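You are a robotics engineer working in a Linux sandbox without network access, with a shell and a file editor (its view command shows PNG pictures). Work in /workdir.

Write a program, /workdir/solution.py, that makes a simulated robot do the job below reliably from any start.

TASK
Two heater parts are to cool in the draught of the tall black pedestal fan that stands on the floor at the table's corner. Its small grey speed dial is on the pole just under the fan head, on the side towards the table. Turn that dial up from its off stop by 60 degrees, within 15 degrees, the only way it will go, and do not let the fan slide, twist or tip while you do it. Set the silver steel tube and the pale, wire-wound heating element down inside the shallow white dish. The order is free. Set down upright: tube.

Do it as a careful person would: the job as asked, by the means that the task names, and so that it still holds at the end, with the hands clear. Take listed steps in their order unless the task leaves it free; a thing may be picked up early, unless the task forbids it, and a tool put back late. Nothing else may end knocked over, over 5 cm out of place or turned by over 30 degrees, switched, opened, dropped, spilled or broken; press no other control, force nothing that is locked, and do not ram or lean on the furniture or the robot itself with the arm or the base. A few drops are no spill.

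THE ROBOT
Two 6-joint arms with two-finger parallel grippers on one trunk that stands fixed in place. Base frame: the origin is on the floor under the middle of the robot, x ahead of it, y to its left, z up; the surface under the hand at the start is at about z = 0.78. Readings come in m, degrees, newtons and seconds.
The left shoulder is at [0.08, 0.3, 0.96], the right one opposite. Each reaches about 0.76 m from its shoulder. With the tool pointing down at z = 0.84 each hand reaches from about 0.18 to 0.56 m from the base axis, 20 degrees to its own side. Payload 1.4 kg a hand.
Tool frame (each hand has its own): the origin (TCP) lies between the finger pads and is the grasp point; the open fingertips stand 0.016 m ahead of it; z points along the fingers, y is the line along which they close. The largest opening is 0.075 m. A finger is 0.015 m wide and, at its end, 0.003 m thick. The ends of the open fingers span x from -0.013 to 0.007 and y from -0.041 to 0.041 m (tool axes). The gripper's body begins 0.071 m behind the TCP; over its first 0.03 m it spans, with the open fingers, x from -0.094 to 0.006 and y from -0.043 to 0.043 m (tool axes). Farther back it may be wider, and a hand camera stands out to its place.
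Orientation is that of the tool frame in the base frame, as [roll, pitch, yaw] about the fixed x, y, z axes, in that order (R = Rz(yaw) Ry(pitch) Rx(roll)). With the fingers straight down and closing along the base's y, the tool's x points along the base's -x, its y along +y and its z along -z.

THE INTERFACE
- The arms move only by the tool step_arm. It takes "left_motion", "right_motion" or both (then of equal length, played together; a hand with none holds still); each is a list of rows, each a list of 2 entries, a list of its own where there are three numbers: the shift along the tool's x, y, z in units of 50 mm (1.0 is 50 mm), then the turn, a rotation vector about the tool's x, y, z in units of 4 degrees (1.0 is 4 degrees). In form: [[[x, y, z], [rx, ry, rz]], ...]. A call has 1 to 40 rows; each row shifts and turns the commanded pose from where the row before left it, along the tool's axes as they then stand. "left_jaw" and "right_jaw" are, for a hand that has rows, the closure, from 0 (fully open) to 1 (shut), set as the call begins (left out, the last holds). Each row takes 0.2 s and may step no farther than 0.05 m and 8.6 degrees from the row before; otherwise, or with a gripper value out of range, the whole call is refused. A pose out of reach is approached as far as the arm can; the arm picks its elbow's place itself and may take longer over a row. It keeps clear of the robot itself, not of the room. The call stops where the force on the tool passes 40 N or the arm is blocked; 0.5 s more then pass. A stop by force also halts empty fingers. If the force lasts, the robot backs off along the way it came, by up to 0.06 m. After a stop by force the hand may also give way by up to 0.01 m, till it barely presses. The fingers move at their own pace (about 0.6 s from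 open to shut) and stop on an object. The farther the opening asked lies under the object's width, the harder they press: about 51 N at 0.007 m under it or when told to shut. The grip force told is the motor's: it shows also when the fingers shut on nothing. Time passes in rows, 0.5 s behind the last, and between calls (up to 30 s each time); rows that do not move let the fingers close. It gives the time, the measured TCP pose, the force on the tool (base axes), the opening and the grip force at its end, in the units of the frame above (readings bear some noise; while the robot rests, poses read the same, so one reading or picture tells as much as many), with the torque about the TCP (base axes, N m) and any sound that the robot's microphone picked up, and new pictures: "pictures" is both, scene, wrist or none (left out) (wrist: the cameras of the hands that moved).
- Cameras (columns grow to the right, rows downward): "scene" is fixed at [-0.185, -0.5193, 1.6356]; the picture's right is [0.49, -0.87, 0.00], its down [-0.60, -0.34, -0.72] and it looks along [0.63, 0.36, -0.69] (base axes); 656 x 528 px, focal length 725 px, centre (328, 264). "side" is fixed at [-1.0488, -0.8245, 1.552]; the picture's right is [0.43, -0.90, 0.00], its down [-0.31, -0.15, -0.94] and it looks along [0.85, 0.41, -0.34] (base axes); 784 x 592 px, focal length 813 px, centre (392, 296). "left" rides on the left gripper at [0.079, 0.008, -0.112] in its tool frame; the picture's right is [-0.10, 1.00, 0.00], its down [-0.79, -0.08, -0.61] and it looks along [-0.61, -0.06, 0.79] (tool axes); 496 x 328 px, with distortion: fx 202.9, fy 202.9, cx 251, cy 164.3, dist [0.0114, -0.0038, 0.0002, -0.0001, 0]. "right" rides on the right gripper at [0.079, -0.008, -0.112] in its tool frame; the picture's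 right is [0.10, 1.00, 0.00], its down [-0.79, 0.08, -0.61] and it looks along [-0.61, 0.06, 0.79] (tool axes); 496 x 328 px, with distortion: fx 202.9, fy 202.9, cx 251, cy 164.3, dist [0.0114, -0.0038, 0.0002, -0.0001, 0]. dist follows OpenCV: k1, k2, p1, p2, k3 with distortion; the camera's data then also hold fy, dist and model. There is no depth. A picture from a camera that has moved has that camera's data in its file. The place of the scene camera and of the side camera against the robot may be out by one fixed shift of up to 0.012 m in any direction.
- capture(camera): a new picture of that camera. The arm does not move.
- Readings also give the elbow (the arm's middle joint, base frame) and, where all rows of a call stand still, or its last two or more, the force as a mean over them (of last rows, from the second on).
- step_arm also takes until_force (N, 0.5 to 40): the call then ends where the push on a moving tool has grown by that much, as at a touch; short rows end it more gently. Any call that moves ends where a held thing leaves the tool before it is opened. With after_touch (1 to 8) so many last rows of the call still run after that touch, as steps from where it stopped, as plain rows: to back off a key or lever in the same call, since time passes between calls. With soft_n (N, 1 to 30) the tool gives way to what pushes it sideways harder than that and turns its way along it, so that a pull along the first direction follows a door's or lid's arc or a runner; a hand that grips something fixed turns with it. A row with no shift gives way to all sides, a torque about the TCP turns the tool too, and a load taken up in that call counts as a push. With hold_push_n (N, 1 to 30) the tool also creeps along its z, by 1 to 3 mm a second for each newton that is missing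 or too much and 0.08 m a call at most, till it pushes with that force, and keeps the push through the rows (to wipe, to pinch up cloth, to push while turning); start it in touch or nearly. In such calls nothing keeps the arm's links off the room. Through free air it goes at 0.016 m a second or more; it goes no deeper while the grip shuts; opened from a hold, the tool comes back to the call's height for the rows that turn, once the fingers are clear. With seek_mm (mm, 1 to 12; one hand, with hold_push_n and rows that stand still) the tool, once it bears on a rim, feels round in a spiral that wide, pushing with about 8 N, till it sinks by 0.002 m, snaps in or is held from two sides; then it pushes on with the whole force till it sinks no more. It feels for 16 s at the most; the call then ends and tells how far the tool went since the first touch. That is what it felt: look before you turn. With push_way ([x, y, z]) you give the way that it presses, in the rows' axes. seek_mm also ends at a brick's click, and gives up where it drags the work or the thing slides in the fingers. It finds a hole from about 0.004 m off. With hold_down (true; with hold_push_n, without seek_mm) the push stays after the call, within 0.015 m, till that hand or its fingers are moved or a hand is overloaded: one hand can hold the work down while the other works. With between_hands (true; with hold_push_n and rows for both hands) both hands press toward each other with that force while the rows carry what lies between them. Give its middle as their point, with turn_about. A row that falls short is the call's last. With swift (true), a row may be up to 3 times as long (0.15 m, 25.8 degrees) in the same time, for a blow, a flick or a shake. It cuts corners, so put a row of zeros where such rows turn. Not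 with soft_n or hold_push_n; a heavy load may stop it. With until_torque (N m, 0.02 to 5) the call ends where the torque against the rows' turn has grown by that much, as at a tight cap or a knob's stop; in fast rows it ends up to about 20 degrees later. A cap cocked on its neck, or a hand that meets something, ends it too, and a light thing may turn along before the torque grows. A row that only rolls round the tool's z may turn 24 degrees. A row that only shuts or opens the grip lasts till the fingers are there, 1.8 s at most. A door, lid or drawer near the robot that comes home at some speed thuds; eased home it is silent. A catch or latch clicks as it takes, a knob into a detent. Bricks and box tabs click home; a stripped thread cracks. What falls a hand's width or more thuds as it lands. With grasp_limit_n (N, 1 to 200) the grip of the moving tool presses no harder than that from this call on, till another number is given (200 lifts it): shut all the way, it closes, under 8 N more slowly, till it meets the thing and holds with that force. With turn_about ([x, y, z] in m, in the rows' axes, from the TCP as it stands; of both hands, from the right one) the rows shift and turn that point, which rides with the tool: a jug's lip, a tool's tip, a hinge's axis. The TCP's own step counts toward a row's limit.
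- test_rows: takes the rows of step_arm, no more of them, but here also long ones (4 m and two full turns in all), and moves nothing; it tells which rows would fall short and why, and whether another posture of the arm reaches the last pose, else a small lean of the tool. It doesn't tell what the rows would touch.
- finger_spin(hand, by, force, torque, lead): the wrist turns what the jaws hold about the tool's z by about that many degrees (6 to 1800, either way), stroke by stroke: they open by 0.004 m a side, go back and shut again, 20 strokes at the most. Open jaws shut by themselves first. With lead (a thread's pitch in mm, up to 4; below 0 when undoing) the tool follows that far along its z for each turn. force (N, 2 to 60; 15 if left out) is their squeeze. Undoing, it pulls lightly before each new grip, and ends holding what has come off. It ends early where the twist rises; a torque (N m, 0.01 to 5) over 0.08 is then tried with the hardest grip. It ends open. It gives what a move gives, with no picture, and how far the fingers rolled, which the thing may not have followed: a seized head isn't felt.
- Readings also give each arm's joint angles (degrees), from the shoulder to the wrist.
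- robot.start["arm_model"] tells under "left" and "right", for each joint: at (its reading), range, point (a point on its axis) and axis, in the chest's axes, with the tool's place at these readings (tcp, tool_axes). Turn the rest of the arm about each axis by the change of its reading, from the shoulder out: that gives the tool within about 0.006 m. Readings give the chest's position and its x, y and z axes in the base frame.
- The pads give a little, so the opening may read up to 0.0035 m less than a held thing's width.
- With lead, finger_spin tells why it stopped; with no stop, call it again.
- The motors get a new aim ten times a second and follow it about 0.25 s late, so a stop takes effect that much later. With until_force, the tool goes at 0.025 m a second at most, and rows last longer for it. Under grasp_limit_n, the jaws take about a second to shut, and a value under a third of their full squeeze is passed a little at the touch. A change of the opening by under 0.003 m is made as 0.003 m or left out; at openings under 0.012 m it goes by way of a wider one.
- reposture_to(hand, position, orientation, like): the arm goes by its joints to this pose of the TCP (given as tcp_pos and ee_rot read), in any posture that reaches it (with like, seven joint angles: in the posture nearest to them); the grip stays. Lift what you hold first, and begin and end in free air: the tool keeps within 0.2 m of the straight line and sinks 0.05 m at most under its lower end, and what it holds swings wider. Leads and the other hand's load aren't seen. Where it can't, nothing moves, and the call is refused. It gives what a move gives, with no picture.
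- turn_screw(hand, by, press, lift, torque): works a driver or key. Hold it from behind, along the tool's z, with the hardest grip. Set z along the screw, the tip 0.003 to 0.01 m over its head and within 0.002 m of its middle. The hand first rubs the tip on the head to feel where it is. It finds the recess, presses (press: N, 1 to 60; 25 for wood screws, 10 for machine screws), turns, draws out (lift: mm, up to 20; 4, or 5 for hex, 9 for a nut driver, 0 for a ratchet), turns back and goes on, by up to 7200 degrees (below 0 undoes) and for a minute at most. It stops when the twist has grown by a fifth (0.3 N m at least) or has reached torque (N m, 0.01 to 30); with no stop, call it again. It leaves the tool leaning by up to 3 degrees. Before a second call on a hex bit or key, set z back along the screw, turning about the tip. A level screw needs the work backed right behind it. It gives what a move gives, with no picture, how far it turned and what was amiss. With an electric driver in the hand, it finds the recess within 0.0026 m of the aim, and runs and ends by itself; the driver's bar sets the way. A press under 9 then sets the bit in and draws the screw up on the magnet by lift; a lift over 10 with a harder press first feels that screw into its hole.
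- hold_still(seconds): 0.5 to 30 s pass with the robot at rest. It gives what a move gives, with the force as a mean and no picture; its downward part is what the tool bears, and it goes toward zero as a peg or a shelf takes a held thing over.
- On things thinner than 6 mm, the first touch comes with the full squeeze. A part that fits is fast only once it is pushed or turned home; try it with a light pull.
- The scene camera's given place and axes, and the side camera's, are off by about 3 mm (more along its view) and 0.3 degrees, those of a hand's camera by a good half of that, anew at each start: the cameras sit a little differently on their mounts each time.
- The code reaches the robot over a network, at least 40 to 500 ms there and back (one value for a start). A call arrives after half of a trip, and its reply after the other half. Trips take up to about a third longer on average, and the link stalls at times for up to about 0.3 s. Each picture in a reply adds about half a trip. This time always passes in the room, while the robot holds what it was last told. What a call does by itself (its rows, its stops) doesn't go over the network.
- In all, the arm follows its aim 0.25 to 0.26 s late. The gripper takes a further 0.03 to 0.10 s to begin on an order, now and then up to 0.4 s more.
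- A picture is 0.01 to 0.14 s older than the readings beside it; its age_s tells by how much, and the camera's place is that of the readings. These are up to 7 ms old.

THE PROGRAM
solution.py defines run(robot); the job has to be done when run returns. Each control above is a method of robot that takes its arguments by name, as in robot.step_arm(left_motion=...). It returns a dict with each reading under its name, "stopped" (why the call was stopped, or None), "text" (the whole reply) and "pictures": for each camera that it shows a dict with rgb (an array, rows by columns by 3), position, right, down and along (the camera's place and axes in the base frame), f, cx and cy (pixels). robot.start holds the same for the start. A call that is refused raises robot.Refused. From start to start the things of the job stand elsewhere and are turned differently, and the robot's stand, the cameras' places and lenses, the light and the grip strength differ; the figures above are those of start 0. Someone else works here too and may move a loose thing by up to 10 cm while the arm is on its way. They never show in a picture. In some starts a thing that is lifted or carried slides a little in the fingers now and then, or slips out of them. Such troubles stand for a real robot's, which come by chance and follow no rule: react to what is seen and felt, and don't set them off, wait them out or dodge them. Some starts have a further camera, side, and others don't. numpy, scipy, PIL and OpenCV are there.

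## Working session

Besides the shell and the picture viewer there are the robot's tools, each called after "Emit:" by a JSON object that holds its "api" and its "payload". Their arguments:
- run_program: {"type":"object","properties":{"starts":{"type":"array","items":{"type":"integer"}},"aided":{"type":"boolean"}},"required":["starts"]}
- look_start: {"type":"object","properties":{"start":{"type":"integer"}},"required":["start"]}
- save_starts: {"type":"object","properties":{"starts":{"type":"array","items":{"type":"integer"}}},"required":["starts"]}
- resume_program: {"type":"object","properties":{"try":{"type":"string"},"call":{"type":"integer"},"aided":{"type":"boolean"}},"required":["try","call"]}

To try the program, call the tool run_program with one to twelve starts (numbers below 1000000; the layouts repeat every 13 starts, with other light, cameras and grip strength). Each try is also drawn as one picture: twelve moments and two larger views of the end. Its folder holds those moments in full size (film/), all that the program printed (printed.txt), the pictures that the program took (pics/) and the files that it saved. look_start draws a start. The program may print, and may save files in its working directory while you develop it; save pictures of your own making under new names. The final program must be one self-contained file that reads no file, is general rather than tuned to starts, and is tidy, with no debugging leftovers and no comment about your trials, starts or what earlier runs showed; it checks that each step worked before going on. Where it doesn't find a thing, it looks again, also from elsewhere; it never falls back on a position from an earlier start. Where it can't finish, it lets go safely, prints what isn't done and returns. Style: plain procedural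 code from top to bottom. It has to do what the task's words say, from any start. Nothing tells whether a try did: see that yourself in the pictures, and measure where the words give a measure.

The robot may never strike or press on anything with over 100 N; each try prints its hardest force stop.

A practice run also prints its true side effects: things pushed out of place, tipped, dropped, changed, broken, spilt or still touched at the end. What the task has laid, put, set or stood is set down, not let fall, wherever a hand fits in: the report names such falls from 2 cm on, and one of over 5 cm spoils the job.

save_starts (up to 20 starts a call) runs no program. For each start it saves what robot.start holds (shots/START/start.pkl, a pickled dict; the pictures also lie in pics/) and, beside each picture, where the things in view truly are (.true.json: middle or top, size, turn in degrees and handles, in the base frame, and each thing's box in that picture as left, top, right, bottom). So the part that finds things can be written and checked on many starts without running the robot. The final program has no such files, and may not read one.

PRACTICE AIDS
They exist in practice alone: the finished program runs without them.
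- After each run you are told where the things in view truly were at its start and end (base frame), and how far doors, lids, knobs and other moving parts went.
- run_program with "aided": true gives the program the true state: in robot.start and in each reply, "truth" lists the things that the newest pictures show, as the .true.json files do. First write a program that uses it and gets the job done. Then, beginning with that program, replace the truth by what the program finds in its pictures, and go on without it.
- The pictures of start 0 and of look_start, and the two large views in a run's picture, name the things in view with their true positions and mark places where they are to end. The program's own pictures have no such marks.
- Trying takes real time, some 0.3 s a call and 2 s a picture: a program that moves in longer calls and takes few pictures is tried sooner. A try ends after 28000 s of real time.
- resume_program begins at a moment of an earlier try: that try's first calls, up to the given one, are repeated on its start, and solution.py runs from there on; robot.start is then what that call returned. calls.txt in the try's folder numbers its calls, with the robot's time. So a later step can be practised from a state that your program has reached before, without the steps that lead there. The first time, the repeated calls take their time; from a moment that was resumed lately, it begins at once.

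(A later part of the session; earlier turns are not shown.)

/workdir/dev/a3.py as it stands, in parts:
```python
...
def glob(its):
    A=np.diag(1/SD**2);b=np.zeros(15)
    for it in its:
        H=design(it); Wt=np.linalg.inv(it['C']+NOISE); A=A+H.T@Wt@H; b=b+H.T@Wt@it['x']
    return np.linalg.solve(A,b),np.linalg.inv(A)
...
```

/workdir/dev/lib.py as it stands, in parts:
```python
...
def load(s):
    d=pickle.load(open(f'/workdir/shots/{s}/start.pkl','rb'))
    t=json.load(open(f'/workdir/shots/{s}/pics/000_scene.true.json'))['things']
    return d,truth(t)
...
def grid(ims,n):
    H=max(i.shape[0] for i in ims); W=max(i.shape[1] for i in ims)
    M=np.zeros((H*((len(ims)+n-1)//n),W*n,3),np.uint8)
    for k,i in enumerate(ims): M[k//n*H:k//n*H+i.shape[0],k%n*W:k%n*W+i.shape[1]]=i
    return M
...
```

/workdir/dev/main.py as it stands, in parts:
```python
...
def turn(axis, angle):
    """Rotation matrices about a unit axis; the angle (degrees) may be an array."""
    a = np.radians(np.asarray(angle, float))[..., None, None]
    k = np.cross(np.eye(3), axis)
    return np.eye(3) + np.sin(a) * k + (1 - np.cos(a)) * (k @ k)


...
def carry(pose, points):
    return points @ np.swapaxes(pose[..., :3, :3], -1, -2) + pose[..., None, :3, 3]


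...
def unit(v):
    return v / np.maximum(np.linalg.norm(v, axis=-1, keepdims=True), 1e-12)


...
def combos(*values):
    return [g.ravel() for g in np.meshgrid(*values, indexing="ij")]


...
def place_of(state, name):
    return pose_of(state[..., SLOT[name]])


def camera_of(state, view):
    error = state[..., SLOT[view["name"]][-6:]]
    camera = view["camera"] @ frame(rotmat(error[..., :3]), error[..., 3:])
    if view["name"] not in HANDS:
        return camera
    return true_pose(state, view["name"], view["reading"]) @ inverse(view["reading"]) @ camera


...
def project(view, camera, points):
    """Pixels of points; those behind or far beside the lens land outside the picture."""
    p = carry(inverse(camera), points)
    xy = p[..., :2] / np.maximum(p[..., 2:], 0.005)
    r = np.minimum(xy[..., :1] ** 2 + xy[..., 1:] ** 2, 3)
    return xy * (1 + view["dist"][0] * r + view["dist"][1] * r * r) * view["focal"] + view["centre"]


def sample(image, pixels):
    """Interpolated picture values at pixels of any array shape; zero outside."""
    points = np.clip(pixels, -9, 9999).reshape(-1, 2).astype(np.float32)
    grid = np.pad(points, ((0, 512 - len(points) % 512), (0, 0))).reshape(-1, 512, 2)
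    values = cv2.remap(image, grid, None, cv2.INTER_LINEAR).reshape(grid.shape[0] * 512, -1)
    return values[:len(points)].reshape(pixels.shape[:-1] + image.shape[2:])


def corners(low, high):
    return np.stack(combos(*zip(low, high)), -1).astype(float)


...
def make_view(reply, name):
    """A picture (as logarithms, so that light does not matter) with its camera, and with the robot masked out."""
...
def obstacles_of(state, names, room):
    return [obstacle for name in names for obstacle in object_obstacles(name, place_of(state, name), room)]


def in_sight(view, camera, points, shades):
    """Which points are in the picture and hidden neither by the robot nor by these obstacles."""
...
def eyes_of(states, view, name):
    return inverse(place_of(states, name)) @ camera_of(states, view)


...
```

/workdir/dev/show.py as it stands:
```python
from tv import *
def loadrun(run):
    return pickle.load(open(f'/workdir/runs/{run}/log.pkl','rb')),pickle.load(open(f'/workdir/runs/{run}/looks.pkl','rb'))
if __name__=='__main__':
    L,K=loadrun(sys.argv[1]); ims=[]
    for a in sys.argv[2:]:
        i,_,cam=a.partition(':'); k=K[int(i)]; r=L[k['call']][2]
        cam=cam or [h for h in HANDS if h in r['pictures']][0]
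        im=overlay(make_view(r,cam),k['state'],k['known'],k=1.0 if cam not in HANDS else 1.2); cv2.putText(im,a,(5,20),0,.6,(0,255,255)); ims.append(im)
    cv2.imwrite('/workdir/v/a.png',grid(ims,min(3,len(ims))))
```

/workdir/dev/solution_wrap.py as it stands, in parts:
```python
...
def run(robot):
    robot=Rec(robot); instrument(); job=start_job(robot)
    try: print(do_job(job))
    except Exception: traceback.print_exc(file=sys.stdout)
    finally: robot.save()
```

Emit:
{"api": "run_program", "payload": {"starts": [21,22,23,24,25,26,27,28,29,30,31,32], "aided": false}}

```text
start 21: the program ran to its end; ended at 336 s after 107 calls; force stops 0; side effects: element back tipped; picture: runs/017_start21/film.png
truly, at the start (base frame, m): second line fan speed dial middle [0.673, 0.16, 0.955], turned to 0.0 degrees (shut 0.0, open 180.0); returned heating element middle [0.357, -0.251, 0.795], turned -175.0 degrees; counting dish top [0.61, -0.414, 0.784], turned 179.0 degrees; sample heater tube middle [0.386, -0.435, 0.827], turned -140.0 degrees; counting dish middle [0.61, -0.414, 0.797], turned 179.0 degrees
truly, at the end (base frame, m): second line fan speed dial middle [0.673, 0.16, 0.955], turned to 60.1 degrees (shut 0.0, open 180.0); returned heating element middle [0.611, -0.43, 0.799], turned -165.0 degrees; counting dish top [0.61, -0.414, 0.784], turned 179.0 degrees; sample heater tube middle [0.562, -0.383, 0.831], turned -108.0 degrees; counting dish middle [0.61, -0.414, 0.797], turned 179.0 degrees
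truly, parts that move: second line fan speed dial turns from 0 (shut) to 180 (open) degrees: 0 at the start, 0 to 61.9 on the way, 60.1 at the end; second line fan head turns from -12 (shut) to 16 (open) degrees: 0.1 at the start, 0.1 to 0.6 on the way, 0.6 at the end; second line fan rotor turns from 0 (shut) to 360 (open) degrees: -0 at the start, -0 to 126858 on the way, 126858 at the end
[]

start 22: the program ran to its end; ended at 275 s after 86 calls; force stops 0; side effects: none; picture: runs/017_start22/film.png
truly, at the start (base frame, m): second line fan speed dial middle [0.623, 0.06, 0.955], turned to 0.0 degrees (shut 0.0, open 180.0); returned heating element middle [0.436, -0.337, 0.795], turned 13.0 degrees; counting dish top [0.619, -0.423, 0.784], turned -120.0 degrees; sample heater tube middle [0.472, -0.46, 0.827], turned 127.0 degrees; counting dish middle [0.619, -0.423, 0.797], turned -120.0 degrees
truly, at the end (base frame, m): second line fan speed dial middle [0.623, 0.06, 0.955], turned to 60.2 degrees (shut 0.0, open 180.0); returned heating element middle [0.606, -0.45, 0.799], turned -30.0 degrees; counting dish top [0.619, -0.423, 0.784], turned -120.0 degrees; sample heater tube middle [0.629, -0.38, 0.831], turned 113.0 degrees; counting dish middle [0.619, -0.423, 0.797], turned -120.0 degrees; second line fan rotor middle [0.7, -0.074, 1.167], turned to 171944.5 degrees (shut 0.0, open 360.0); second line fan head middle [0.691, -0.058, 1.167], turned to 0.7 degrees (shut -12.0, open 16.0)
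truly, parts that move: second line fan speed dial turns from 0 (shut) to 180 (open) degrees: 0 at the start, 0 to 60.9 on the way, 60.2 at the end; second line fan rotor turns from 0 (shut) to 360 (open) degrees: -0 at the start, -0 to 171944 on the way, 171944 at the end; second line fan head turns from -12 (shut) to 16 (open) degrees: 0.1 at the start, 0.1 to 0.7 on the way, 0.7 at the end
[]

start 23: the program ran to its end; ended at 299 s after 86 calls; force stops 0; side effects: none; picture: runs/017_start23/film.png
truly, at the start (base frame, m): second line fan speed dial middle [0.623, 0.16, 0.955], turned to 0.0 degrees (shut 0.0, open 180.0); returned heating element middle [0.348, -0.253, 0.795], turned 82.0 degrees; counting dish top [0.553, -0.425, 0.784], turned 8.0 degrees; sample heater tube middle [0.517, -0.268, 0.827], turned -56.0 degrees; counting dish middle [0.553, -0.425, 0.797], turned 8.0 degrees
truly, at the end (base frame, m): second line fan speed dial middle [0.623, 0.16, 0.955], turned to 60.1 degrees (shut 0.0, open 180.0); returned heating element middle [0.535, -0.428, 0.799], turned -42.0 degrees; counting dish top [0.553, -0.425, 0.784], turned 8.0 degrees; sample heater tube middle [0.599, -0.398, 0.831], turned -31.0 degrees; counting dish middle [0.553, -0.425, 0.797], turned 8.0 degrees
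truly, parts that move: second line fan speed dial turns from 0 (shut) to 180 (open) degrees: 0 at the start, 0 to 61.5 on the way, 60.1 at the end; second line fan rotor turns from 0 (shut) to 360 (open) degrees: -0 at the start, -0 to 153877 on the way, 153877 at the end; second line fan head turns from -12 (shut) to 16 (open) degrees: 0.1 at the start, 0.1 to 0.7 on the way, 0.7 at the end
[]

start 24: the program ran to its end; ended at 400 s after 118 calls; force stops 0; side effects: none; picture: runs/017_start24/film.png
truly, at the start (base frame, m): second line fan speed dial middle [0.623, 0.06, 0.955], turned to 0.0 degrees (shut 0.0, open 180.0); returned heating element middle [0.436, -0.466, 0.795], turned 31.0 degrees; counting dish top [0.655, -0.44, 0.784], turned 7.0 degrees; sample heater tube middle [0.315, -0.493, 0.827], turned 134.0 degrees; counting dish middle [0.655, -0.44, 0.797], turned 7.0 degrees
truly, at the end (base frame, m): second line fan speed dial middle [0.623, 0.06, 0.955], turned to 60.1 degrees (shut 0.0, open 180.0); returned heating element middle [0.676, -0.436, 0.799], turned 157.0 degrees; counting dish top [0.655, -0.44, 0.784], turned 7.0 degrees; sample heater tube middle [0.617, -0.475, 0.831], turned -171.0 degrees; counting dish middle [0.655, -0.44, 0.797], turned 7.0 degrees; second line fan rotor middle [0.7, -0.074, 1.168], turned to 149669.5 degrees (shut 0.0, open 360.0)
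truly, parts that move: second line fan speed dial turns from 0 (shut) to 180 (open) degrees: 0 at the start, 0 to 62.5 on the way, 60.1 at the end; second line fan rotor turns from 0 (shut) to 360 (open) degrees: -0 at the start, -0 to 149670 on the way, 149670 at the end; second line fan head turns from -12 (shut) to 16 (open) degrees: 0.1 at the start, 0.1 to 0.6 on the way, 0.6 at the end
[]

start 25: the program ran to its end; ended at 275 s after 90 calls; force stops 0; side effects: none; picture: runs/017_start25/film.png
truly, at the start (base frame, m): second line fan speed dial middle [0.773, 0.31, 0.955], turned to 0.0 degrees (shut 0.0, open 180.0); returned heating element middle [0.562, -0.087, 0.795], turned -167.0 degrees; counting dish top [0.76, -0.25, 0.784], turned -99.0 degrees; sample heater tube middle [0.531, -0.153, 0.827], turned -27.0 degrees; counting dish middle [0.76, -0.25, 0.797], turned -99.0 degrees
truly, at the end (base frame, m): second line fan speed dial middle [0.773, 0.31, 0.955], turned to 60.0 degrees (shut 0.0, open 180.0); returned heating element middle [0.756, -0.287, 0.799], turned 173.0 degrees; counting dish top [0.76, -0.25, 0.784], turned -99.0 degrees; sample heater tube middle [0.761, -0.202, 0.831], turned -73.0 degrees; counting dish middle [0.76, -0.25, 0.797], turned -99.0 degrees
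truly, parts that move: second line fan speed dial turns from 0 (shut) to 180 (open) degrees: 0 at the start, 0 to 62.3 on the way, 60 at the end; second line fan head turns from -12 (shut) to 16 (open) degrees: 0.1 at the start, 0.1 to 0.7 on the way, 0.7 at the end; second line fan rotor turns from 0 (shut) to 360 (open) degrees: -0 at the start, -0 to 150453 on the way, 150453 at the end
[]

start 26: the program ran to its end; ended at 351 s after 112 calls; force stops 0; side effects: element back tipped; picture: runs/017_start26/film.png
truly, at the start (base frame, m): second line fan speed dial middle [0.623, 0.11, 0.955], turned to 0.0 degrees (shut 0.0, open 180.0); returned heating element middle [0.329, -0.287, 0.795], turned 2.0 degrees; counting dish top [0.539, -0.433, 0.784], turned 97.0 degrees; sample heater tube middle [0.292, -0.361, 0.827], turned 96.0 degrees; counting dish middle [0.539, -0.433, 0.797], turned 97.0 degrees
truly, at the end (base frame, m): second line fan speed dial middle [0.623, 0.11, 0.955], turned to 60.0 degrees (shut 0.0, open 180.0); returned heating element middle [0.528, -0.446, 0.799], turned -62.0 degrees; counting dish top [0.54, -0.434, 0.784], turned 97.0 degrees; sample heater tube middle [0.565, -0.383, 0.831], turned -157.0 degrees; counting dish middle [0.54, -0.434, 0.797], turned 97.0 degrees
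truly, parts that move: second line fan speed dial turns from 0 (shut) to 180 (open) degrees: 0 at the start, 0 to 62 on the way, 60 at the end; second line fan rotor turns from 0 (shut) to 360 (open) degrees: -0 at the start, -0 to 104336 on the way, 104336 at the end; second line fan head turns from -12 (shut) to 16 (open) degrees: 0.1 at the start, 0.1 to 0.5 on the way, 0.5 at the end
[]

start 27: the program ran to its end; ended at 378 s after 121 calls; force stops 0; side effects: none; picture: runs/017_start27/film.png
truly, at the start (base frame, m): second line fan speed dial middle [0.573, 0.01, 0.955], turned to 0.0 degrees (shut 0.0, open 180.0); returned heating element middle [0.319, -0.424, 0.795], turned 7.0 degrees; counting dish top [0.752, -0.483, 0.784], turned 166.0 degrees; sample heater tube middle [0.421, -0.545, 0.827], turned -158.0 degrees; counting dish middle [0.752, -0.483, 0.797], turned 166.0 degrees
truly, at the end (base frame, m): second line fan speed dial middle [0.573, 0.01, 0.955], turned to 60.0 degrees (shut 0.0, open 180.0); returned heating element middle [0.733, -0.496, 0.799], turned -18.0 degrees; counting dish top [0.752, -0.483, 0.784], turned 166.0 degrees; sample heater tube middle [0.749, -0.446, 0.831], turned -86.0 degrees; counting dish middle [0.752, -0.483, 0.797], turned 166.0 degrees
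truly, parts that move: second line fan speed dial turns from 0 (shut) to 180 (open) degrees: 0 at the start, 0 to 63.1 on the way, 60 at the end; second line fan rotor turns from 0 (shut) to 360 (open) degrees: -0 at the start, -0 to 165963 on the way, 165963 at the end; second line fan head turns from -12 (shut) to 16 (open) degrees: 0.1 at the start, 0.1 to 0.7 on the way, 0.7 at the end
[]

start 28: the program ran to its end; ended at 313 s after 90 calls; force stops 0; side effects: none; picture: runs/017_start28/film.png
truly, at the start (base frame, m): second line fan speed dial middle [0.573, 0.11, 0.955], turned to 0.0 degrees (shut 0.0, open 180.0); returned heating element middle [0.354, -0.353, 0.795], turned 135.0 degrees; counting dish top [0.599, -0.406, 0.784], turned -97.0 degrees; sample heater tube middle [0.459, -0.402, 0.827], turned -125.0 degrees; counting dish middle [0.599, -0.406, 0.797], turned -97.0 degrees
truly, at the end (base frame, m): second line fan speed dial middle [0.573, 0.11, 0.955], turned to 60.0 degrees (shut 0.0, open 180.0); returned heating element middle [0.599, -0.43, 0.799], turned -165.0 degrees; counting dish top [0.599, -0.405, 0.784], turned -97.0 degrees; sample heater tube middle [0.591, -0.362, 0.831], turned 10.0 degrees; counting dish middle [0.599, -0.405, 0.797], turned -97.0 degrees; second line fan rotor middle [0.651, -0.024, 1.167], turned to 241615.7 degrees (shut 0.0, open 360.0); second line fan head middle [0.641, -0.008, 1.167], turned to 1.0 degrees (shut -12.0, open 16.0)
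truly, parts that move: second line fan speed dial turns from 0 (shut) to 180 (open) degrees: 0 at the start, 0 to 62.6 on the way, 60 at the end; second line fan rotor turns from 0 (shut) to 360 (open) degrees: -0 at the start, -0 to 241616 on the way, 241616 at the end; second line fan head turns from -12 (shut) to 16 (open) degrees: 0.1 at the start, 0.1 to 1 on the way, 1 at the end
[]

start 29: the program ran to its end; ended at 277 s after 88 calls; force stops 0; side effects: none; picture: runs/017_start29/film.png
truly, at the start (base frame, m): second line fan speed dial middle [0.623, 0.16, 0.955], turned to 0.0 degrees (shut 0.0, open 180.0); returned heating element middle [0.313, -0.29, 0.795], turned -155.0 degrees; counting dish top [0.57, -0.314, 0.784], turned 52.0 degrees; sample heater tube middle [0.41, -0.373, 0.827], turned -169.0 degrees; counting dish middle [0.57, -0.314, 0.797], turned 52.0 degrees
truly, at the end (base frame, m): second line fan speed dial middle [0.623, 0.16, 0.955], turned to 60.0 degrees (shut 0.0, open 180.0); returned heating element middle [0.551, -0.316, 0.799], turned 70.0 degrees; counting dish top [0.57, -0.314, 0.784], turned 52.0 degrees; sample heater tube middle [0.629, -0.292, 0.831], turned -81.0 degrees; counting dish middle [0.57, -0.314, 0.797], turned 52.0 degrees
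truly, parts that move: second line fan speed dial turns from 0 (shut) to 180 (open) degrees: 0 at the start, 0 to 61.9 on the way, 60 at the end; second line fan rotor turns from 0 (shut) to 360 (open) degrees: -0 at the start, -0 to 170707 on the way, 170707 at the end; second line fan head turns from -12 (shut) to 16 (open) degrees: 0.1 at the start, 0.1 to 0.7 on the way, 0.7 at the end
[]

start 30: the program ran to its end; ended at 288 s after 92 calls; force stops 0; side effects: none; picture: runs/017_start30/film.png
truly, at the start (base frame, m): second line fan speed dial middle [0.623, 0.06, 0.955], turned to 0.0 degrees (shut 0.0, open 180.0); returned heating element middle [0.613, -0.339, 0.795], turned -10.0 degrees; counting dish top [0.672, -0.492, 0.784], turned -92.0 degrees; sample heater tube middle [0.441, -0.475, 0.827], turned 76.0 degrees; counting dish middle [0.672, -0.492, 0.797], turned -92.0 degrees
truly, at the end (base frame, m): second line fan speed dial middle [0.623, 0.06, 0.955], turned to 60.1 degrees (shut 0.0, open 180.0); returned heating element middle [0.675, -0.52, 0.799], turned -3.0 degrees; counting dish top [0.672, -0.492, 0.784], turned -92.0 degrees; sample heater tube middle [0.663, -0.453, 0.831], turned -174.0 degrees; counting dish middle [0.672, -0.492, 0.797], turned -92.0 degrees; second line fan rotor middle [0.7, -0.074, 1.167], turned to 161137.0 degrees (shut 0.0, open 360.0)
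truly, parts that move: second line fan speed dial turns from 0 (shut) to 180 (open) degrees: 0 at the start, 0 to 62 on the way, 60.1 at the end; second line fan rotor turns from 0 (shut) to 360 (open) degrees: -0 at the start, -0 to 161137 on the way, 161137 at the end; second line fan head turns from -12 (shut) to 16 (open) degrees: 0.1 at the start, 0.1 to 0.5 on the way, 0.5 at the end
[]

start 31: the program ran to its end; ended at 379 s after 111 calls; force stops 0; side effects: none; picture: runs/017_start31/film.png
truly, at the start (base frame, m): second line fan speed dial middle [0.773, 0.31, 0.955], turned to 0.0 degrees (shut 0.0, open 180.0); returned heating element middle [0.595, -0.252, 0.795], turned 42.0 degrees; counting dish top [0.755, -0.187, 0.784], turned -105.0 degrees; sample heater tube middle [0.451, -0.307, 0.827], turned -74.0 degrees; counting dish middle [0.755, -0.187, 0.797], turned -105.0 degrees
truly, at the end (base frame, m): second line fan speed dial middle [0.773, 0.31, 0.955], turned to 60.2 degrees (shut 0.0, open 180.0); returned heating element middle [0.749, -0.22, 0.799], turned 0.0 degrees; counting dish top [0.755, -0.187, 0.784], turned -105.0 degrees; sample heater tube middle [0.746, -0.154, 0.831], turned -6.0 degrees; counting dish middle [0.755, -0.187, 0.797], turned -105.0 degrees
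truly, parts that move: second line fan speed dial turns from 0 (shut) to 180 (open) degrees: 0 at the start, 0 to 61.5 on the way, 60.2 at the end; second line fan head turns from -12 (shut) to 16 (open) degrees: 0.1 at the start, 0.1 to 0.6 on the way, 0.6 at the end; second line fan rotor turns from 0 (shut) to 360 (open) degrees: -0 at the start, -0 to 145380 on the way, 145380 at the end
[]

start 32: the program ran to its end; ended at 283 s after 91 calls; force stops 0; side effects: none; picture: runs/017_start32/film.png
truly, at the start (base frame, m): second line fan speed dial middle [0.624, -0.469, 0.955], turned to 0.0 degrees (shut 0.0, open 180.0); returned heating element middle [0.189, -0.627, 0.795], turned 18.0 degrees; counting dish top [0.339, -0.817, 0.784], turned -134.0 degrees; sample heater tube middle [0.134, -0.554, 0.827], turned -130.0 degrees; counting dish middle [0.339, -0.817, 0.797], turned -134.0 degrees
truly, at the end (base frame, m): second line fan speed dial middle [0.624, -0.469, 0.955], turned to 60.0 degrees (shut 0.0, open 180.0); returned heating element middle [0.358, -0.804, 0.799], turned -44.0 degrees; counting dish top [0.339, -0.817, 0.784], turned -134.0 degrees; sample heater tube middle [0.294, -0.835, 0.831], turned 157.0 degrees; counting dish middle [0.339, -0.817, 0.797], turned -134.0 degrees
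truly, parts that move: second line fan speed dial turns from 0 (shut) to 180 (open) degrees: 0 at the start, 0 to 61.9 on the way, 60 at the end; second line fan rotor turns from 0 (shut) to 360 (open) degrees: -0 at the start, -0 to 189641 on the way, 189641 at the end; second line fan head turns from -12 (shut) to 16 (open) degrees: 0.1 at the start, 0.1 to 0.7 on the way, 0.7 at the end
[]
```

```bash
cd /workdir/runs; cat ../dev/c5a.txt | tail -n +12 | cut -c1-150; for s in 21 26; do echo == $s; grep -v "^tally\|^find\|^down\|^fan\|^swung" 017_start$s/debug.txt | cut -c1-190 | head -42; done
```

```text
element 11 11 True [ 0.44  -0.546] r 0.45 room 0.050 24s ['el>be', 'el>di', 'tu>di'] 
element 12 12 True [ 0.472 -0.104] r 0.46 room 0.043 6s ['el>di', 'tu>di'] 
element 13 0 True [ 0.427 -0.299] r 0.37 room 0.049 6s ['el>di', 'tu>di'] 
element 14 1 True [ 0.391 -0.483] r 0.38 room 0.046 6s ['el>di', 'tu>di'] 
element 15 2 True [ 0.285 -0.344] r 0.23 room 0.050 34s ['el>be', 'el>di', 'tu>di'] 
element 16 3 True [ 0.399 -0.268] r 0.34 room 0.050 21s ['el>di', 'tu>di'] 
element 17 4 True [ 0.694 -0.356] r 0.64 room 0.036 38s ['el>di', 'tu>di'] 
element 18 5 True [ 0.591 -0.182] r 0.54 room 0.050 45s ['tu>di', 'el>di'] 
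element 19 6 True [ 0.119 -0.669] r 0.37 room 0.050 42s ['el>di', 'tu>di'] 
element 20 7 True [ 0.594 -0.366] r 0.54 room 0.045 53s ['el>di', 'tu>di'] 
element 21 8 True [ 0.392 -0.328] r 0.33 room 0.050 42s ['el>di', 'tu>di'] 
element 22 9 True [ 0.357 -0.364] r 0.30 room 0.050 46s ['el>di', 'tu>di'] 
element 23 10 True [ 0.386 -0.307] r 0.33 room 0.050 40s ['el>di', 'tu>di'] 
element 24 11 True [ 0.356 -0.413] r 0.32 room 0.044 34s ['el>di', 'tu>di'] 
element 25 12 True [ 0.623 -0.11 ] r 0.59 room 0.048 16s ['tu>di', 'el>di'] 
element 26 0 True [ 0.37  -0.334] r 0.31 room 0.031 20s ['el>di', 'tu>di'] 
element 27 1 True [ 0.331 -0.495] r 0.33 room 0.050 27s ['el>di', 'tu>di'] 
element 28 2 True [ 0.305 -0.439] r 0.28 room 0.050 9s ['el>di', 'tu>di'] 
element 29 3 True [ 0.395 -0.299] r 0.34 room 0.050 14s ['tu>di', 'el>di'] 
element 30 4 True [ 0.696 -0.35 ] r 0.64 room 0.042 6s ['el>di', 'tu>di'] 
element 31 5 True [ 0.566 -0.191] r 0.52 room 0.050 20s ['tu>di', 'el>di'] 
element 32 6 True [ 0.157 -0.687] r 0.40 room 0.050 20s ['el>di', 'tu>di'] 
element 33 7 True [ 0.625 -0.304] r 0.57 room 0.050 11s ['el>di', 'tu>di'] 
element 34 8 True [ 0.412 -0.307] r 0.35 room 0.050 10s ['el>di', 'tu>di'] 
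element 35 9 True [ 0.492 -0.37 ] r 0.44 room 0.035 19s ['el>di', 'tu>di'] 
element 36 10 True [ 0.406 -0.316] r 0.35 room 0.049 24s ['el>di', 'tu>di'] 
element 37 11 True [ 0.402 -0.531] r 0.41 room 0.050 15s ['el>di', 'tu>di'] 
element 38 12 True [ 0.471 -0.091] r 0.46 room 0.050 8s ['el>di', 'tu>di'] 
== 21
LOOK 0 call 0 t 0.0 seen ['be', 'fa'] 
LOOK 1 call 2 t 15.3 seen ['be', 'fa', 'di', 'el', 'tu'] 
LOOK 2 call 4 t 50.5 seen ['be', 'fa', 'di', 'el', 'tu'] 
plan [('element', 'dish'), ('tube', 'dish')] 0.62 0.73 [[0.31, -0.21, -0.46, -0.31, -0.03, -0.26, -0.19], [0.69, -0.11, -0.62, 0.64, 0.49, 0.62, 0.09]]
plan [('tube', 'dish'), ('element', 'dish')] 1.05 0.72 [[0.66, -0.04, -0.62, 0.68, 0.56, 0.43, -0.19], [0.38, 0.51, -0.48, -0.53, 0.03, -0.36, -0.32]]
LOOK 3 call 7 t 65.0 seen ['be', 'fa', 'di', 'tu', 'el'] 
take 0.035 True t 65.0 None F [0.4, 0.6, 0.4] w 0.0562 0.1  off [-40.4  65.1  68.2] 0.9
LOOK 4 call 11 t 77.0 seen ['be', 'fa', 'di', 'tu', 'el'] 
LOOK 5 call 13 t 84.6 seen ['be', 'fa', 'di', 'tu', 'el'] 
plan [('element', 'dish'), ('tube', 'dish')] 0.54 0.56 [[0.38, 0.38, 0.02, -0.14, 0.27, -0.11, -0.05], [0.58, 0.25, -0.61, -0.72, -0.61, 0.21, 0.2]]
plan [('tube', 'dish'), ('element', 'dish')] 1.15 0.64 [[0.47, 0.06, -0.62, -0.75, -0.64, 0.55, -0.32], [0.48, 0.83, 0.11, 0.21, 0.43, -0.06, -0.04]]
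LOOK 6 call 16 t 99.2 seen ['be', 'fa', 'di', 'tu', 'el'] 
take 0.035 True t 99.2 None F [2.0, -0.4, -0.4] w 0.0562 0.0  off [-17.2  -2.3  67.4] 0.5
LOOK 7 call 18 t 102.7 seen ['be', 'fa', 'di', 'tu', 'el'] 
take 0 True t 102.7 None F [-0.5, 0.5, 2.3] w 0.0562 0.1  off [-7.1 -1.4 35.1] 0.3
shut t 108.8 None F [-0.3, 0.2, -0.1] w 0.0304 21.4  off [-1.2  0.6 -0.5] 0.6
lost t 112.8 stopped in row 10 (right hand): the held thing left the tool; the commanded pose is now the measured one F [0.3, -0.3, -0.2] w 0.0008 0.1 
lifted t 112.8 stopped in row 10 (right hand): the held thing left the tool; the commanded pose is now the measured one F [0.3, -0.3, -0.2] w 0.0008 0.1  off [-0.1 -0.2 71.2] 0.5
dropped t 112.8 stopped in row 10 (right hand): the held thing left the tool; the commanded pose is now the measured one F [0.3, -0.3, -0.2] w 0.0008 0.1 
LOOK 8 call 24 t 120.2 seen ['be', 'fa', 'di', 'tu', 'el'] 
LOOK 9 call 26 t 132.5 seen ['be', 'fa', 'di', 'tu'] 
plan [('element', 'dish'), ('tube', 'dish')] 0.64 0.64 [[0.45, 0.51, 0.44, -0.04, -0.28, 0.1, -0.02], [0.46, 0.03, -0.56, -0.72, 0.62, 0.25, -0.22]]
plan [('tube', 'dish'), ('element', 'dish')] 0.76 0.61 [[0.68, 0.17, -0.6, 0.75, 0.62, 0.48, 0.07], [0.38, 0.3, 0.15, -0.51, 0.01, -0.35, -0.05]]
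LOOK 10 call 29 t 148.8 seen ['be', 'fa', 'di', 'tu', 'el'] 
take 0.035 True t 148.8 None F [3.4, 0.7, 0.0] w 0.0558 0.0  off [-24.4  -1.   64.6] 0.7
LOOK 11 call 31 t 152.3 seen ['be', 'fa', 'di', 'tu', 'el'] 
take 0 True t 152.3 None F [-0.2, 1.5, 1.6] w 0.0558 0.1  off [-10.6  -0.3  33.6] 0.5
shut t 158.3 None F [-0.9, -0.7, 0.6] w 0.0304 21.9  off [-0.6  1.1 -1. ] 0.3
lifted t 160.9 None F [-1.2, 1.4, -3.3] w 0.0304 22.6  off [ 0.1 -0.5 69.3] 0.2
LOOK 12 call 35 t 161.7 seen ['be', 'fa', 'di', 'tu'] 
spot 0.5044826694049208 [[0.48, 0.09, -0.74, -0.05, -0.29, 0.1, -0.04], [0.43, 0.05, -0.6, -0.72, 0.61, 0.29, -0.23]]
put 0 t 161.7 None F [-0.8, 1.0, -2.3] w 0.0304 22.1  off [-215.4  130.3   65.1] 15.9
ferry [0.    0.    0.012] 0.07 0.042
LOOK 13 call 37 t 168.3 seen ['be', 'fa', 'di'] 
put 1 t 168.3 None F [-9.0, 2.3, -0.9] w 0.0304 21.8  off [-2.9 -1.  69.9] 0.6
LOOK 14 call 45 t 180.0 seen ['be', 'fa', 'di'] 
open t 182.7 None F [0.0, 0.2, 1.5] w 0.0484 0.0 
LOOK 15 call 50 t 191.1 seen ['be', 'fa', 'di', 'tu', 'el'] 
plan [('tube', 'dish')] 0.2 0.47 [[0.45, 0.02, -0.6, -0.71, 0.59, 0.29, -0.01]]
LOOK 16 call 53 t 203.6 seen ['be', 'di', 'tu', 'el'] 
take 0.035 True t 203.6 None F [2.6, -0.1, 0.4] w 0.0636 0.0  off [ 5.9 20.2 69.9] 1.0
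LOOK 17 call 55 t 207.1 seen ['be', 'di', 'tu', 'el'] 
== 26
LOOK 0 call 0 t 0.0 seen ['be', 'fa'] 
LOOK 1 call 2 t 16.2 seen ['be', 'fa', 'di', 'tu'] 
LOOK 2 call 5 t 54.2 seen ['be', 'fa', 'di', 'tu'] 
LOOK 3 call 7 t 60.3 seen ['be', 'fa', 'di', 'tu'] 
LOOK 4 call 9 t 67.6 seen ['be', 'fa', 'di', 'tu'] 
LOOK 5 call 11 t 74.2 seen ['be', 'fa', 'di', 'tu'] 
LOOK 6 call 13 t 89.6 seen ['be', 'fa', 'di', 'tu', 'el'] 
LOOK 7 call 15 t 99.1 seen ['be', 'fa', 'di', 'tu'] 
plan [('element', 'dish'), ('tube', 'dish')] 0.79 0.65 [[-0.07, 0.29, 0.36, 0.13, 0.35, -0.08, 0.03], [0.41, 0.08, -0.55, -0.69, -0.59, 0.04, -0.01]]
plan [('tube', 'dish'), ('element', 'dish')] 1.07 0.64 [[0.38, 0.24, -0.56, 0.71, -0.59, -0.02, -0.16], [0.19, 0.52, -0.46, -0.2, 0.28, -0.88, -0.03]]
LOOK 8 call 18 t 113.3 seen ['be', 'fa', 'di', 'tu', 'el'] 
take 0.035 True t 113.3 None F [2.9, 0.0, 0.7] w 0.0561 0.0  off [ 2.4  1.4 68.2] 0.9
LOOK 9 call 21 t 118.0 seen ['fa', 'di', 'tu', 'el'] 
take 0 True t 118.0 None F [0.5, 0.8, 0.3] w 0.0561 0.1  off [ 0.3  0.2 34.1] 0.2
shut t 123.8 None F [-0.5, 0.6, 0.6] w 0.0304 24.3  off [-0.2  0.1 -0.7] 0.3
lifted t 126.4 None F [0.0, 0.3, -3.0] w 0.0304 25.0  off [-1.2 -1.8 68.4] 0.7
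LOOK 10 call 25 t 127.2 seen ['be', 'fa', 'di', 'tu'] 
spot 0.6407145334370886 [[-0.09, 0.28, 0.56, 0.15, 0.35, -0.07, 0.03], [0.41, 0.24, -0.56, -0.68, -0.56, -0.0, 0.02]]
put 0 t 127.2 None F [0.4, 0.8, -2.9] w 0.0304 24.5  off [-185.4  130.2   64.3] 82.7
ferry [ 0.06  -0.03   0.012] 0.17 0.019
lost t 132.0 stopped in row 9 (right hand): the held thing left the tool; the commanded pose is now the measured one F [1.0, 0.7, 0.1] w 0.0106 0.1 
dropped t 132.8 None F [0.6, 0.2, 0.5] w 0.0 18.4 
LOOK 11 call 27 t 132.8 seen ['be', 'fa', 'di', 'tu'] 
LOOK 12 call 30 t 138.9 seen ['be', 'fa', 'di', 'tu', 'el'] 
LOOK 13 call 32 t 149.9 seen ['be', 'fa', 'di', 'tu', 'el'] 
plan [('element', 'dish'), ('tube', 'dish')] 0.81 0.67 [[0.21, 0.55, 0.02, -0.22, 0.34, -0.88, -0.08], [0.41, 0.27, 0.39, 0.66, -0.55, 1.0, 0.07]]
plan [('tube', 'dish'), ('element', 'dish')] 0.9 0.69 [[0.44, 0.15, 0.39, -0.69, -0.56, 0.81, 0.19], [0.24, -0.44, -0.35, 0.56, 0.01, -0.43, 0.11]]
LOOK 14 call 35 t 163.3 seen ['fa', 'di', 'el'] 
take 0.035 True t 163.3 None F [4.4, 0.2, 0.1] w 0.0561 0.1  off [-4.4 -4.6 69.2] 0.6
LOOK 15 call 38 t 167.9 seen ['fa', 'di', 'el'] 
take 0 True t 167.9 None F [-0.2, 0.1, 1.1] w 0.0561 0.0  off [-4.6 -1.5 34.5] 0.4
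shut t 173.3 None F [-0.4, 0.0, 2.1] w 0.0304 22.1  off [ 0.3 -0.5 -1.1] 0.2
lifted t 176.0 None F [4.0, -0.6, -2.4] w 0.0304 22.1  off [-0.3 -0.3 68.1] 0.8
LOOK 16 call 42 t 176.8 seen ['be', 'fa', 'di', 'tu'] 
spot 0.6682967726665645 [[0.22, 0.06, -0.07, -0.13, 0.3, -0.88, -0.05], [0.42, 0.23, 0.4, 0.68, -0.54, 0.92, 0.02]]
put 0 t 176.8 None F [1.2, -0.6, -1.8] w 0.0304 21.2  off [-99.8 186.3  64.4] 92.8
ferry [ 0.    -0.06   0.012] 0.13 0.037
LOOK 17 call 44 t 184.3 seen ['be', 'fa', 'di', 'tu'] 
put 1 t 184.3 None F [-7.7, 1.2, -2.7] w 0.0304 21.2  off [ 0.5  0.1 74.2] 0.6
LOOK 18 call 53 t 197.4 seen ['be', 'fa', 'di', 'tu'] 
open t 200.1 None F [0.4, -0.2, 1.8] w 0.0485 0.0 
LOOK 19 call 58 t 207.9 seen ['be', 'fa', 'di', 'tu', 'el'] 
```

View /workdir/runs/017_start21/film.png

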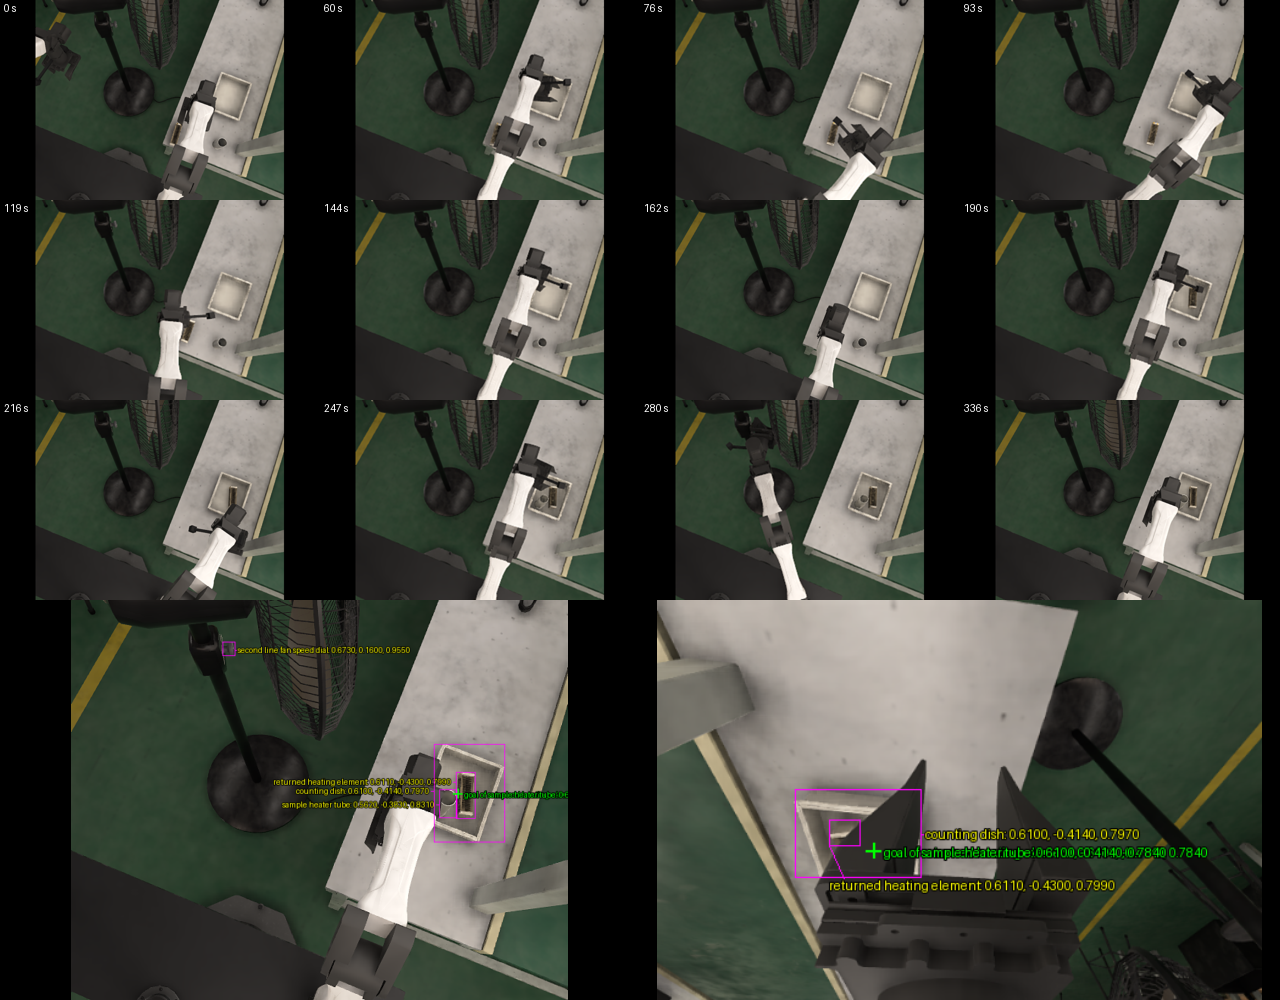

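```bash
cd /workdir/dev; cat > el1.py <<'E'
from show import *
def unwarp(run,i,cam='right',name='element',z=0.031,k=5000):
    L,K=loadrun(run); kk=K[i]; r=L[kk['call']][2]; v=make_view(r,cam); eye=eyes_of(kk['state'],v,name)
    c=project(v,eye,corners([-.056,-.02,0],[.056,.02,.035])); lo=np.maximum(c.min(0),0).astype(int); hi=c.max(0).astype(int)
    im=r['pictures'][cam]['rgb'][lo[1]:hi[1],lo[0]:hi[0],::-1]; s=580/max(im.shape[:2])
    im=cv2.resize(gam(im,.7),None,fx=s,fy=s,interpolation=cv2.INTER_CUBIC); cv2.putText(im,f'{run[-2:]}:{i}',(5,20),0,.6,(0,255,255)); return im
if __name__=='__main__':
    ims=[unwarp('017_start'+a.split(':')[0],int(a.split(':')[1])) for a in sys.argv[1:]]
    cv2.imwrite('/workdir/v/a.png',grid(ims,3))
E
python el1.py 21:6 21:7 26:9 21:10 21:11 26:15
```

```text
(no output)
```

View /workdir/v/a.png

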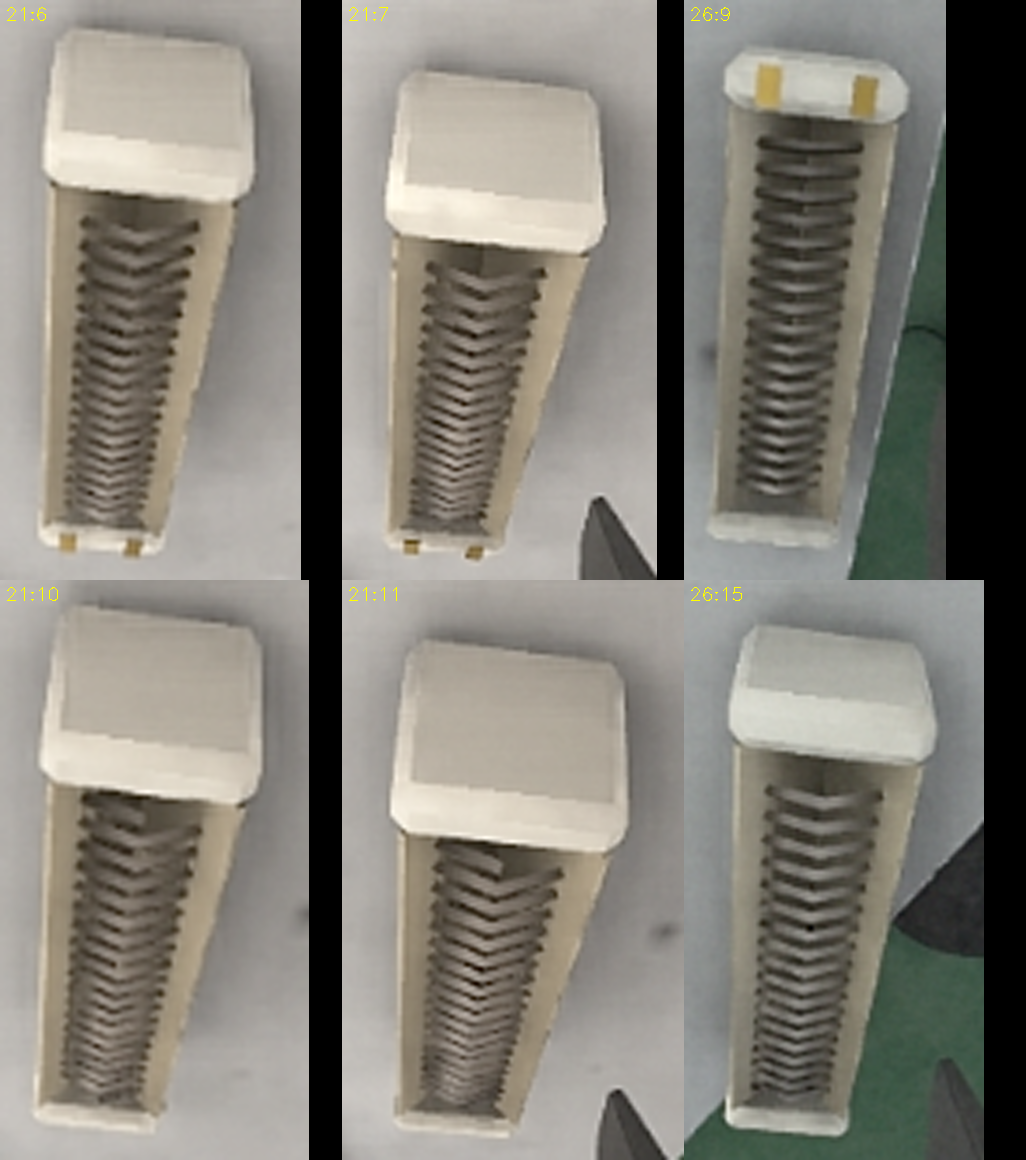

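```bash
cd /workdir/dev; cat > el2.py <<'E'
from show import *
import glob,os
def brass(state,view,known):
    pose,camera=place_of(state,'element'),camera_of(state,view); out=[]
    shades=obstacles_of(state,[k for k in known if k!='element'],-0.002)
    for side in turn(X,[0,-90,180,90]):
        row=[]
        for end in (1,-1):
            x,y=combos(end*np.linspace(.0435,.0495,5),np.linspace(-.012,.012,17))
            pts=carry(pose,np.c_[x,y,np.full(len(x),.0155)]@side.T+ELEMENT_HALF[2]*Z)
            sight=camera[:3,3]-pts.mean(0); cos=unit(sight)@pose[:3,:3]@side[:,2]; d=np.linalg.norm(sight)
            if cos<.25 or in_sight(view,camera,pts,shades).mean()<.8: row.append((np.nan,cos,d)); continue
            c=sample(view['image'],project(view,camera,pts)); yel=c[:,:2].mean(1)-c[:,2]
            row.append((np.percentile(yel,88)-np.percentile(yel,30),cos,d))
        out.append(row)
    return np.array(out)
if __name__=='__main__':
  rows=[]
  for d in sorted(glob.glob('/workdir/runs/01[27]_*')):
    run=os.path.basename(d); L,K=loadrun(run)
    for i,k in enumerate(K):
        r=L[k['call']][2]
        if 'element' in k['seen'] and 'right' in r['pictures'] and k['held']!='element':
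            B=brass(k['state'],make_view(r,'right'),k['known']); fell='element' in k['before']['fallen'] or (run in('017_start21','017_start26') and i>11)
            rows.append((run,i,fell,B))
  pickle.dump(rows,open('el2.pkl','wb'))
E
python el2.py; cat > el3.py <<'E'
import pickle,numpy as np,warnings; warnings.simplefilter('ignore')
rows=pickle.load(open('el2.pkl','rb'))
for lo,hi in ((0,.15),(.15,.2),(.2,.28),(.28,.5)):
    top=[];oth=[];side=[]
    for run,i,fell,B in rows:
        if fell or not lo<B[0,:,2].mean()<hi: continue
        if not np.isnan(B[0,:,0]).any(): top.append((B[0,:,0].max(),B[0,np.argmax(B[0,:,0]),1])); oth.append(B[0,:,0].min())
        side+=[v for v in B[[1,3],:,0].ravel() if v==v]
    print(lo,hi,len(top),'top',np.percentile([t[0] for t in top],[0,5,25,50,100]).round(2),'other',np.percentile(oth,[50,95,100]).round(2),'side',len(side),np.percentile(side+[0],[50,95,100]).round(2),np.round(sorted(top)[:4],2).tolist())
for run,i,fell,B in rows:
    if fell: print(run,i,B[0,0,2].round(2),B[:,:,0].round(2).tolist())
E
python el3.py
```

```text
Traceback (most recent call last):
  File "/workdir/dev/el2.py", line 24, in <module>
    B=brass(k['state'],make_view(r,'right'),k['known']); fell='element' in k['before']['fallen'] or (run in('017_start21','017_start26') and i>11)
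                                                                           ~~~~~~~~~~~^^^^^^^^^^
KeyError: 'fallen'
Traceback (most recent call last):
  File "/workdir/dev/el3.py", line 2, in <module>
    rows=pickle.load(open('el2.pkl','rb'))
                     ~~~~^^^^^^^^^^^^^^^^
FileNotFoundError: [Errno 2] No such file or directory: 'el2.pkl'
```

```bash
cd /workdir/dev; sed -i "s/k\['before'\]\['fallen'\]/k['before'].get('fallen',())/" el2.py; python el2.py; python el3.py
```

```text
0 0.15 2 top [0.45 0.46 0.48 0.52 0.59] other [0.02 0.03 0.03] side 0 [0. 0. 0.] [[0.45, 0.78], [0.59, 0.58]]
0.15 0.2 34 top [0.18 0.18 0.23 0.29 0.63] other [0.02 0.04 0.08] side 0 [0. 0. 0.] [[0.18, 0.36], [0.18, 0.57], [0.18, 0.49], [0.19, 0.3]]
0.2 0.28 43 top [0.08 0.11 0.28 0.38 0.56] other [0.02 0.06 0.08] side 19 [0.03 0.05 0.09] [[0.08, 0.29], [0.1, 0.27], [0.11, 0.26], [0.16, 0.41]]
0.28 0.5 17 top [0.04 0.07 0.16 0.27 0.35] other [0.02 0.04 0.04] side 23 [0.03 0.06 0.08] [[0.04, 0.73], [0.07, 0.37], [0.09, 0.34], [0.13, 0.32]]
017_start21 8 0.24 [[0.02, 0.03], [nan, nan], [nan, nan], [nan, nan]]
017_start21 10 0.21 [[0.04, 0.01], [nan, nan], [nan, nan], [nan, nan]]
017_start21 11 0.19 [[0.03, 0.01], [nan, nan], [nan, nan], [nan, nan]]
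017_start21 15 0.2 [[0.02, 0.02], [nan, nan], [nan, nan], [nan, nan]]
017_start21 16 0.34 [[nan, 0.02], [nan, 0.01], [nan, nan], [nan, nan]]
017_start21 17 0.32 [[nan, 0.01], [nan, 0.01], [nan, nan], [nan, nan]]
017_start21 18 0.34 [[nan, 0.01], [nan, 0.01], [nan, nan], [nan, nan]]
017_start21 19 0.27 [[0.01, 0.03], [0.28, 0.03], [nan, nan], [nan, nan]]
017_start21 20 0.23 [[nan, nan], [0.36, nan], [nan, nan], [nan, nan]]
017_start21 21 0.27 [[0.02, 0.01], [nan, nan], [nan, nan], [nan, nan]]
017_start21 22 0.31 [[0.01, 0.01], [nan, nan], [nan, nan], [nan, nan]]
017_start26 6 0.35 [[0.01, nan], [nan, nan], [nan, nan], [0.02, nan]]
017_start26 8 0.21 [[0.02, 0.53], [nan, nan], [nan, nan], [nan, nan]]
017_start26 9 0.18 [[0.03, 0.64], [nan, nan], [nan, nan], [nan, nan]]
017_start26 12 0.3 [[0.02, 0.01], [nan, nan], [nan, nan], [0.04, 0.03]]
017_start26 13 0.29 [[0.02, nan], [nan, nan], [nan, nan], [0.03, nan]]
017_start26 14 0.2 [[0.01, 0.01], [nan, nan], [nan, nan], [nan, nan]]
017_start26 15 0.18 [[0.01, 0.01], [nan, nan], [nan, nan], [nan, nan]]
017_start26 19 0.2 [[0.01, 0.02], [nan, nan], [nan, nan], [nan, nan]]
017_start26 20 0.38 [[0.01, 0.01], [nan, nan], [nan, nan], [nan, nan]]
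017_start26 21 0.36 [[nan, nan], [nan, nan], [nan, nan], [nan, nan]]
017_start26 22 0.37 [[nan, nan], [nan, nan], [nan, nan], [nan, 0.02]]
017_start26 23 0.23 [[0.01, nan], [nan, nan], [nan, nan], [nan, nan]]
017_start26 24 0.18 [[0.01, 0.02], [nan, nan], [nan, nan], [nan, nan]]
017_start26 25 0.26 [[0.01, 0.03], [nan, nan], [nan, nan], [nan, nan]]
017_start26 26 0.26 [[0.01, nan], [nan, nan], [nan, nan], [nan, nan]]
```

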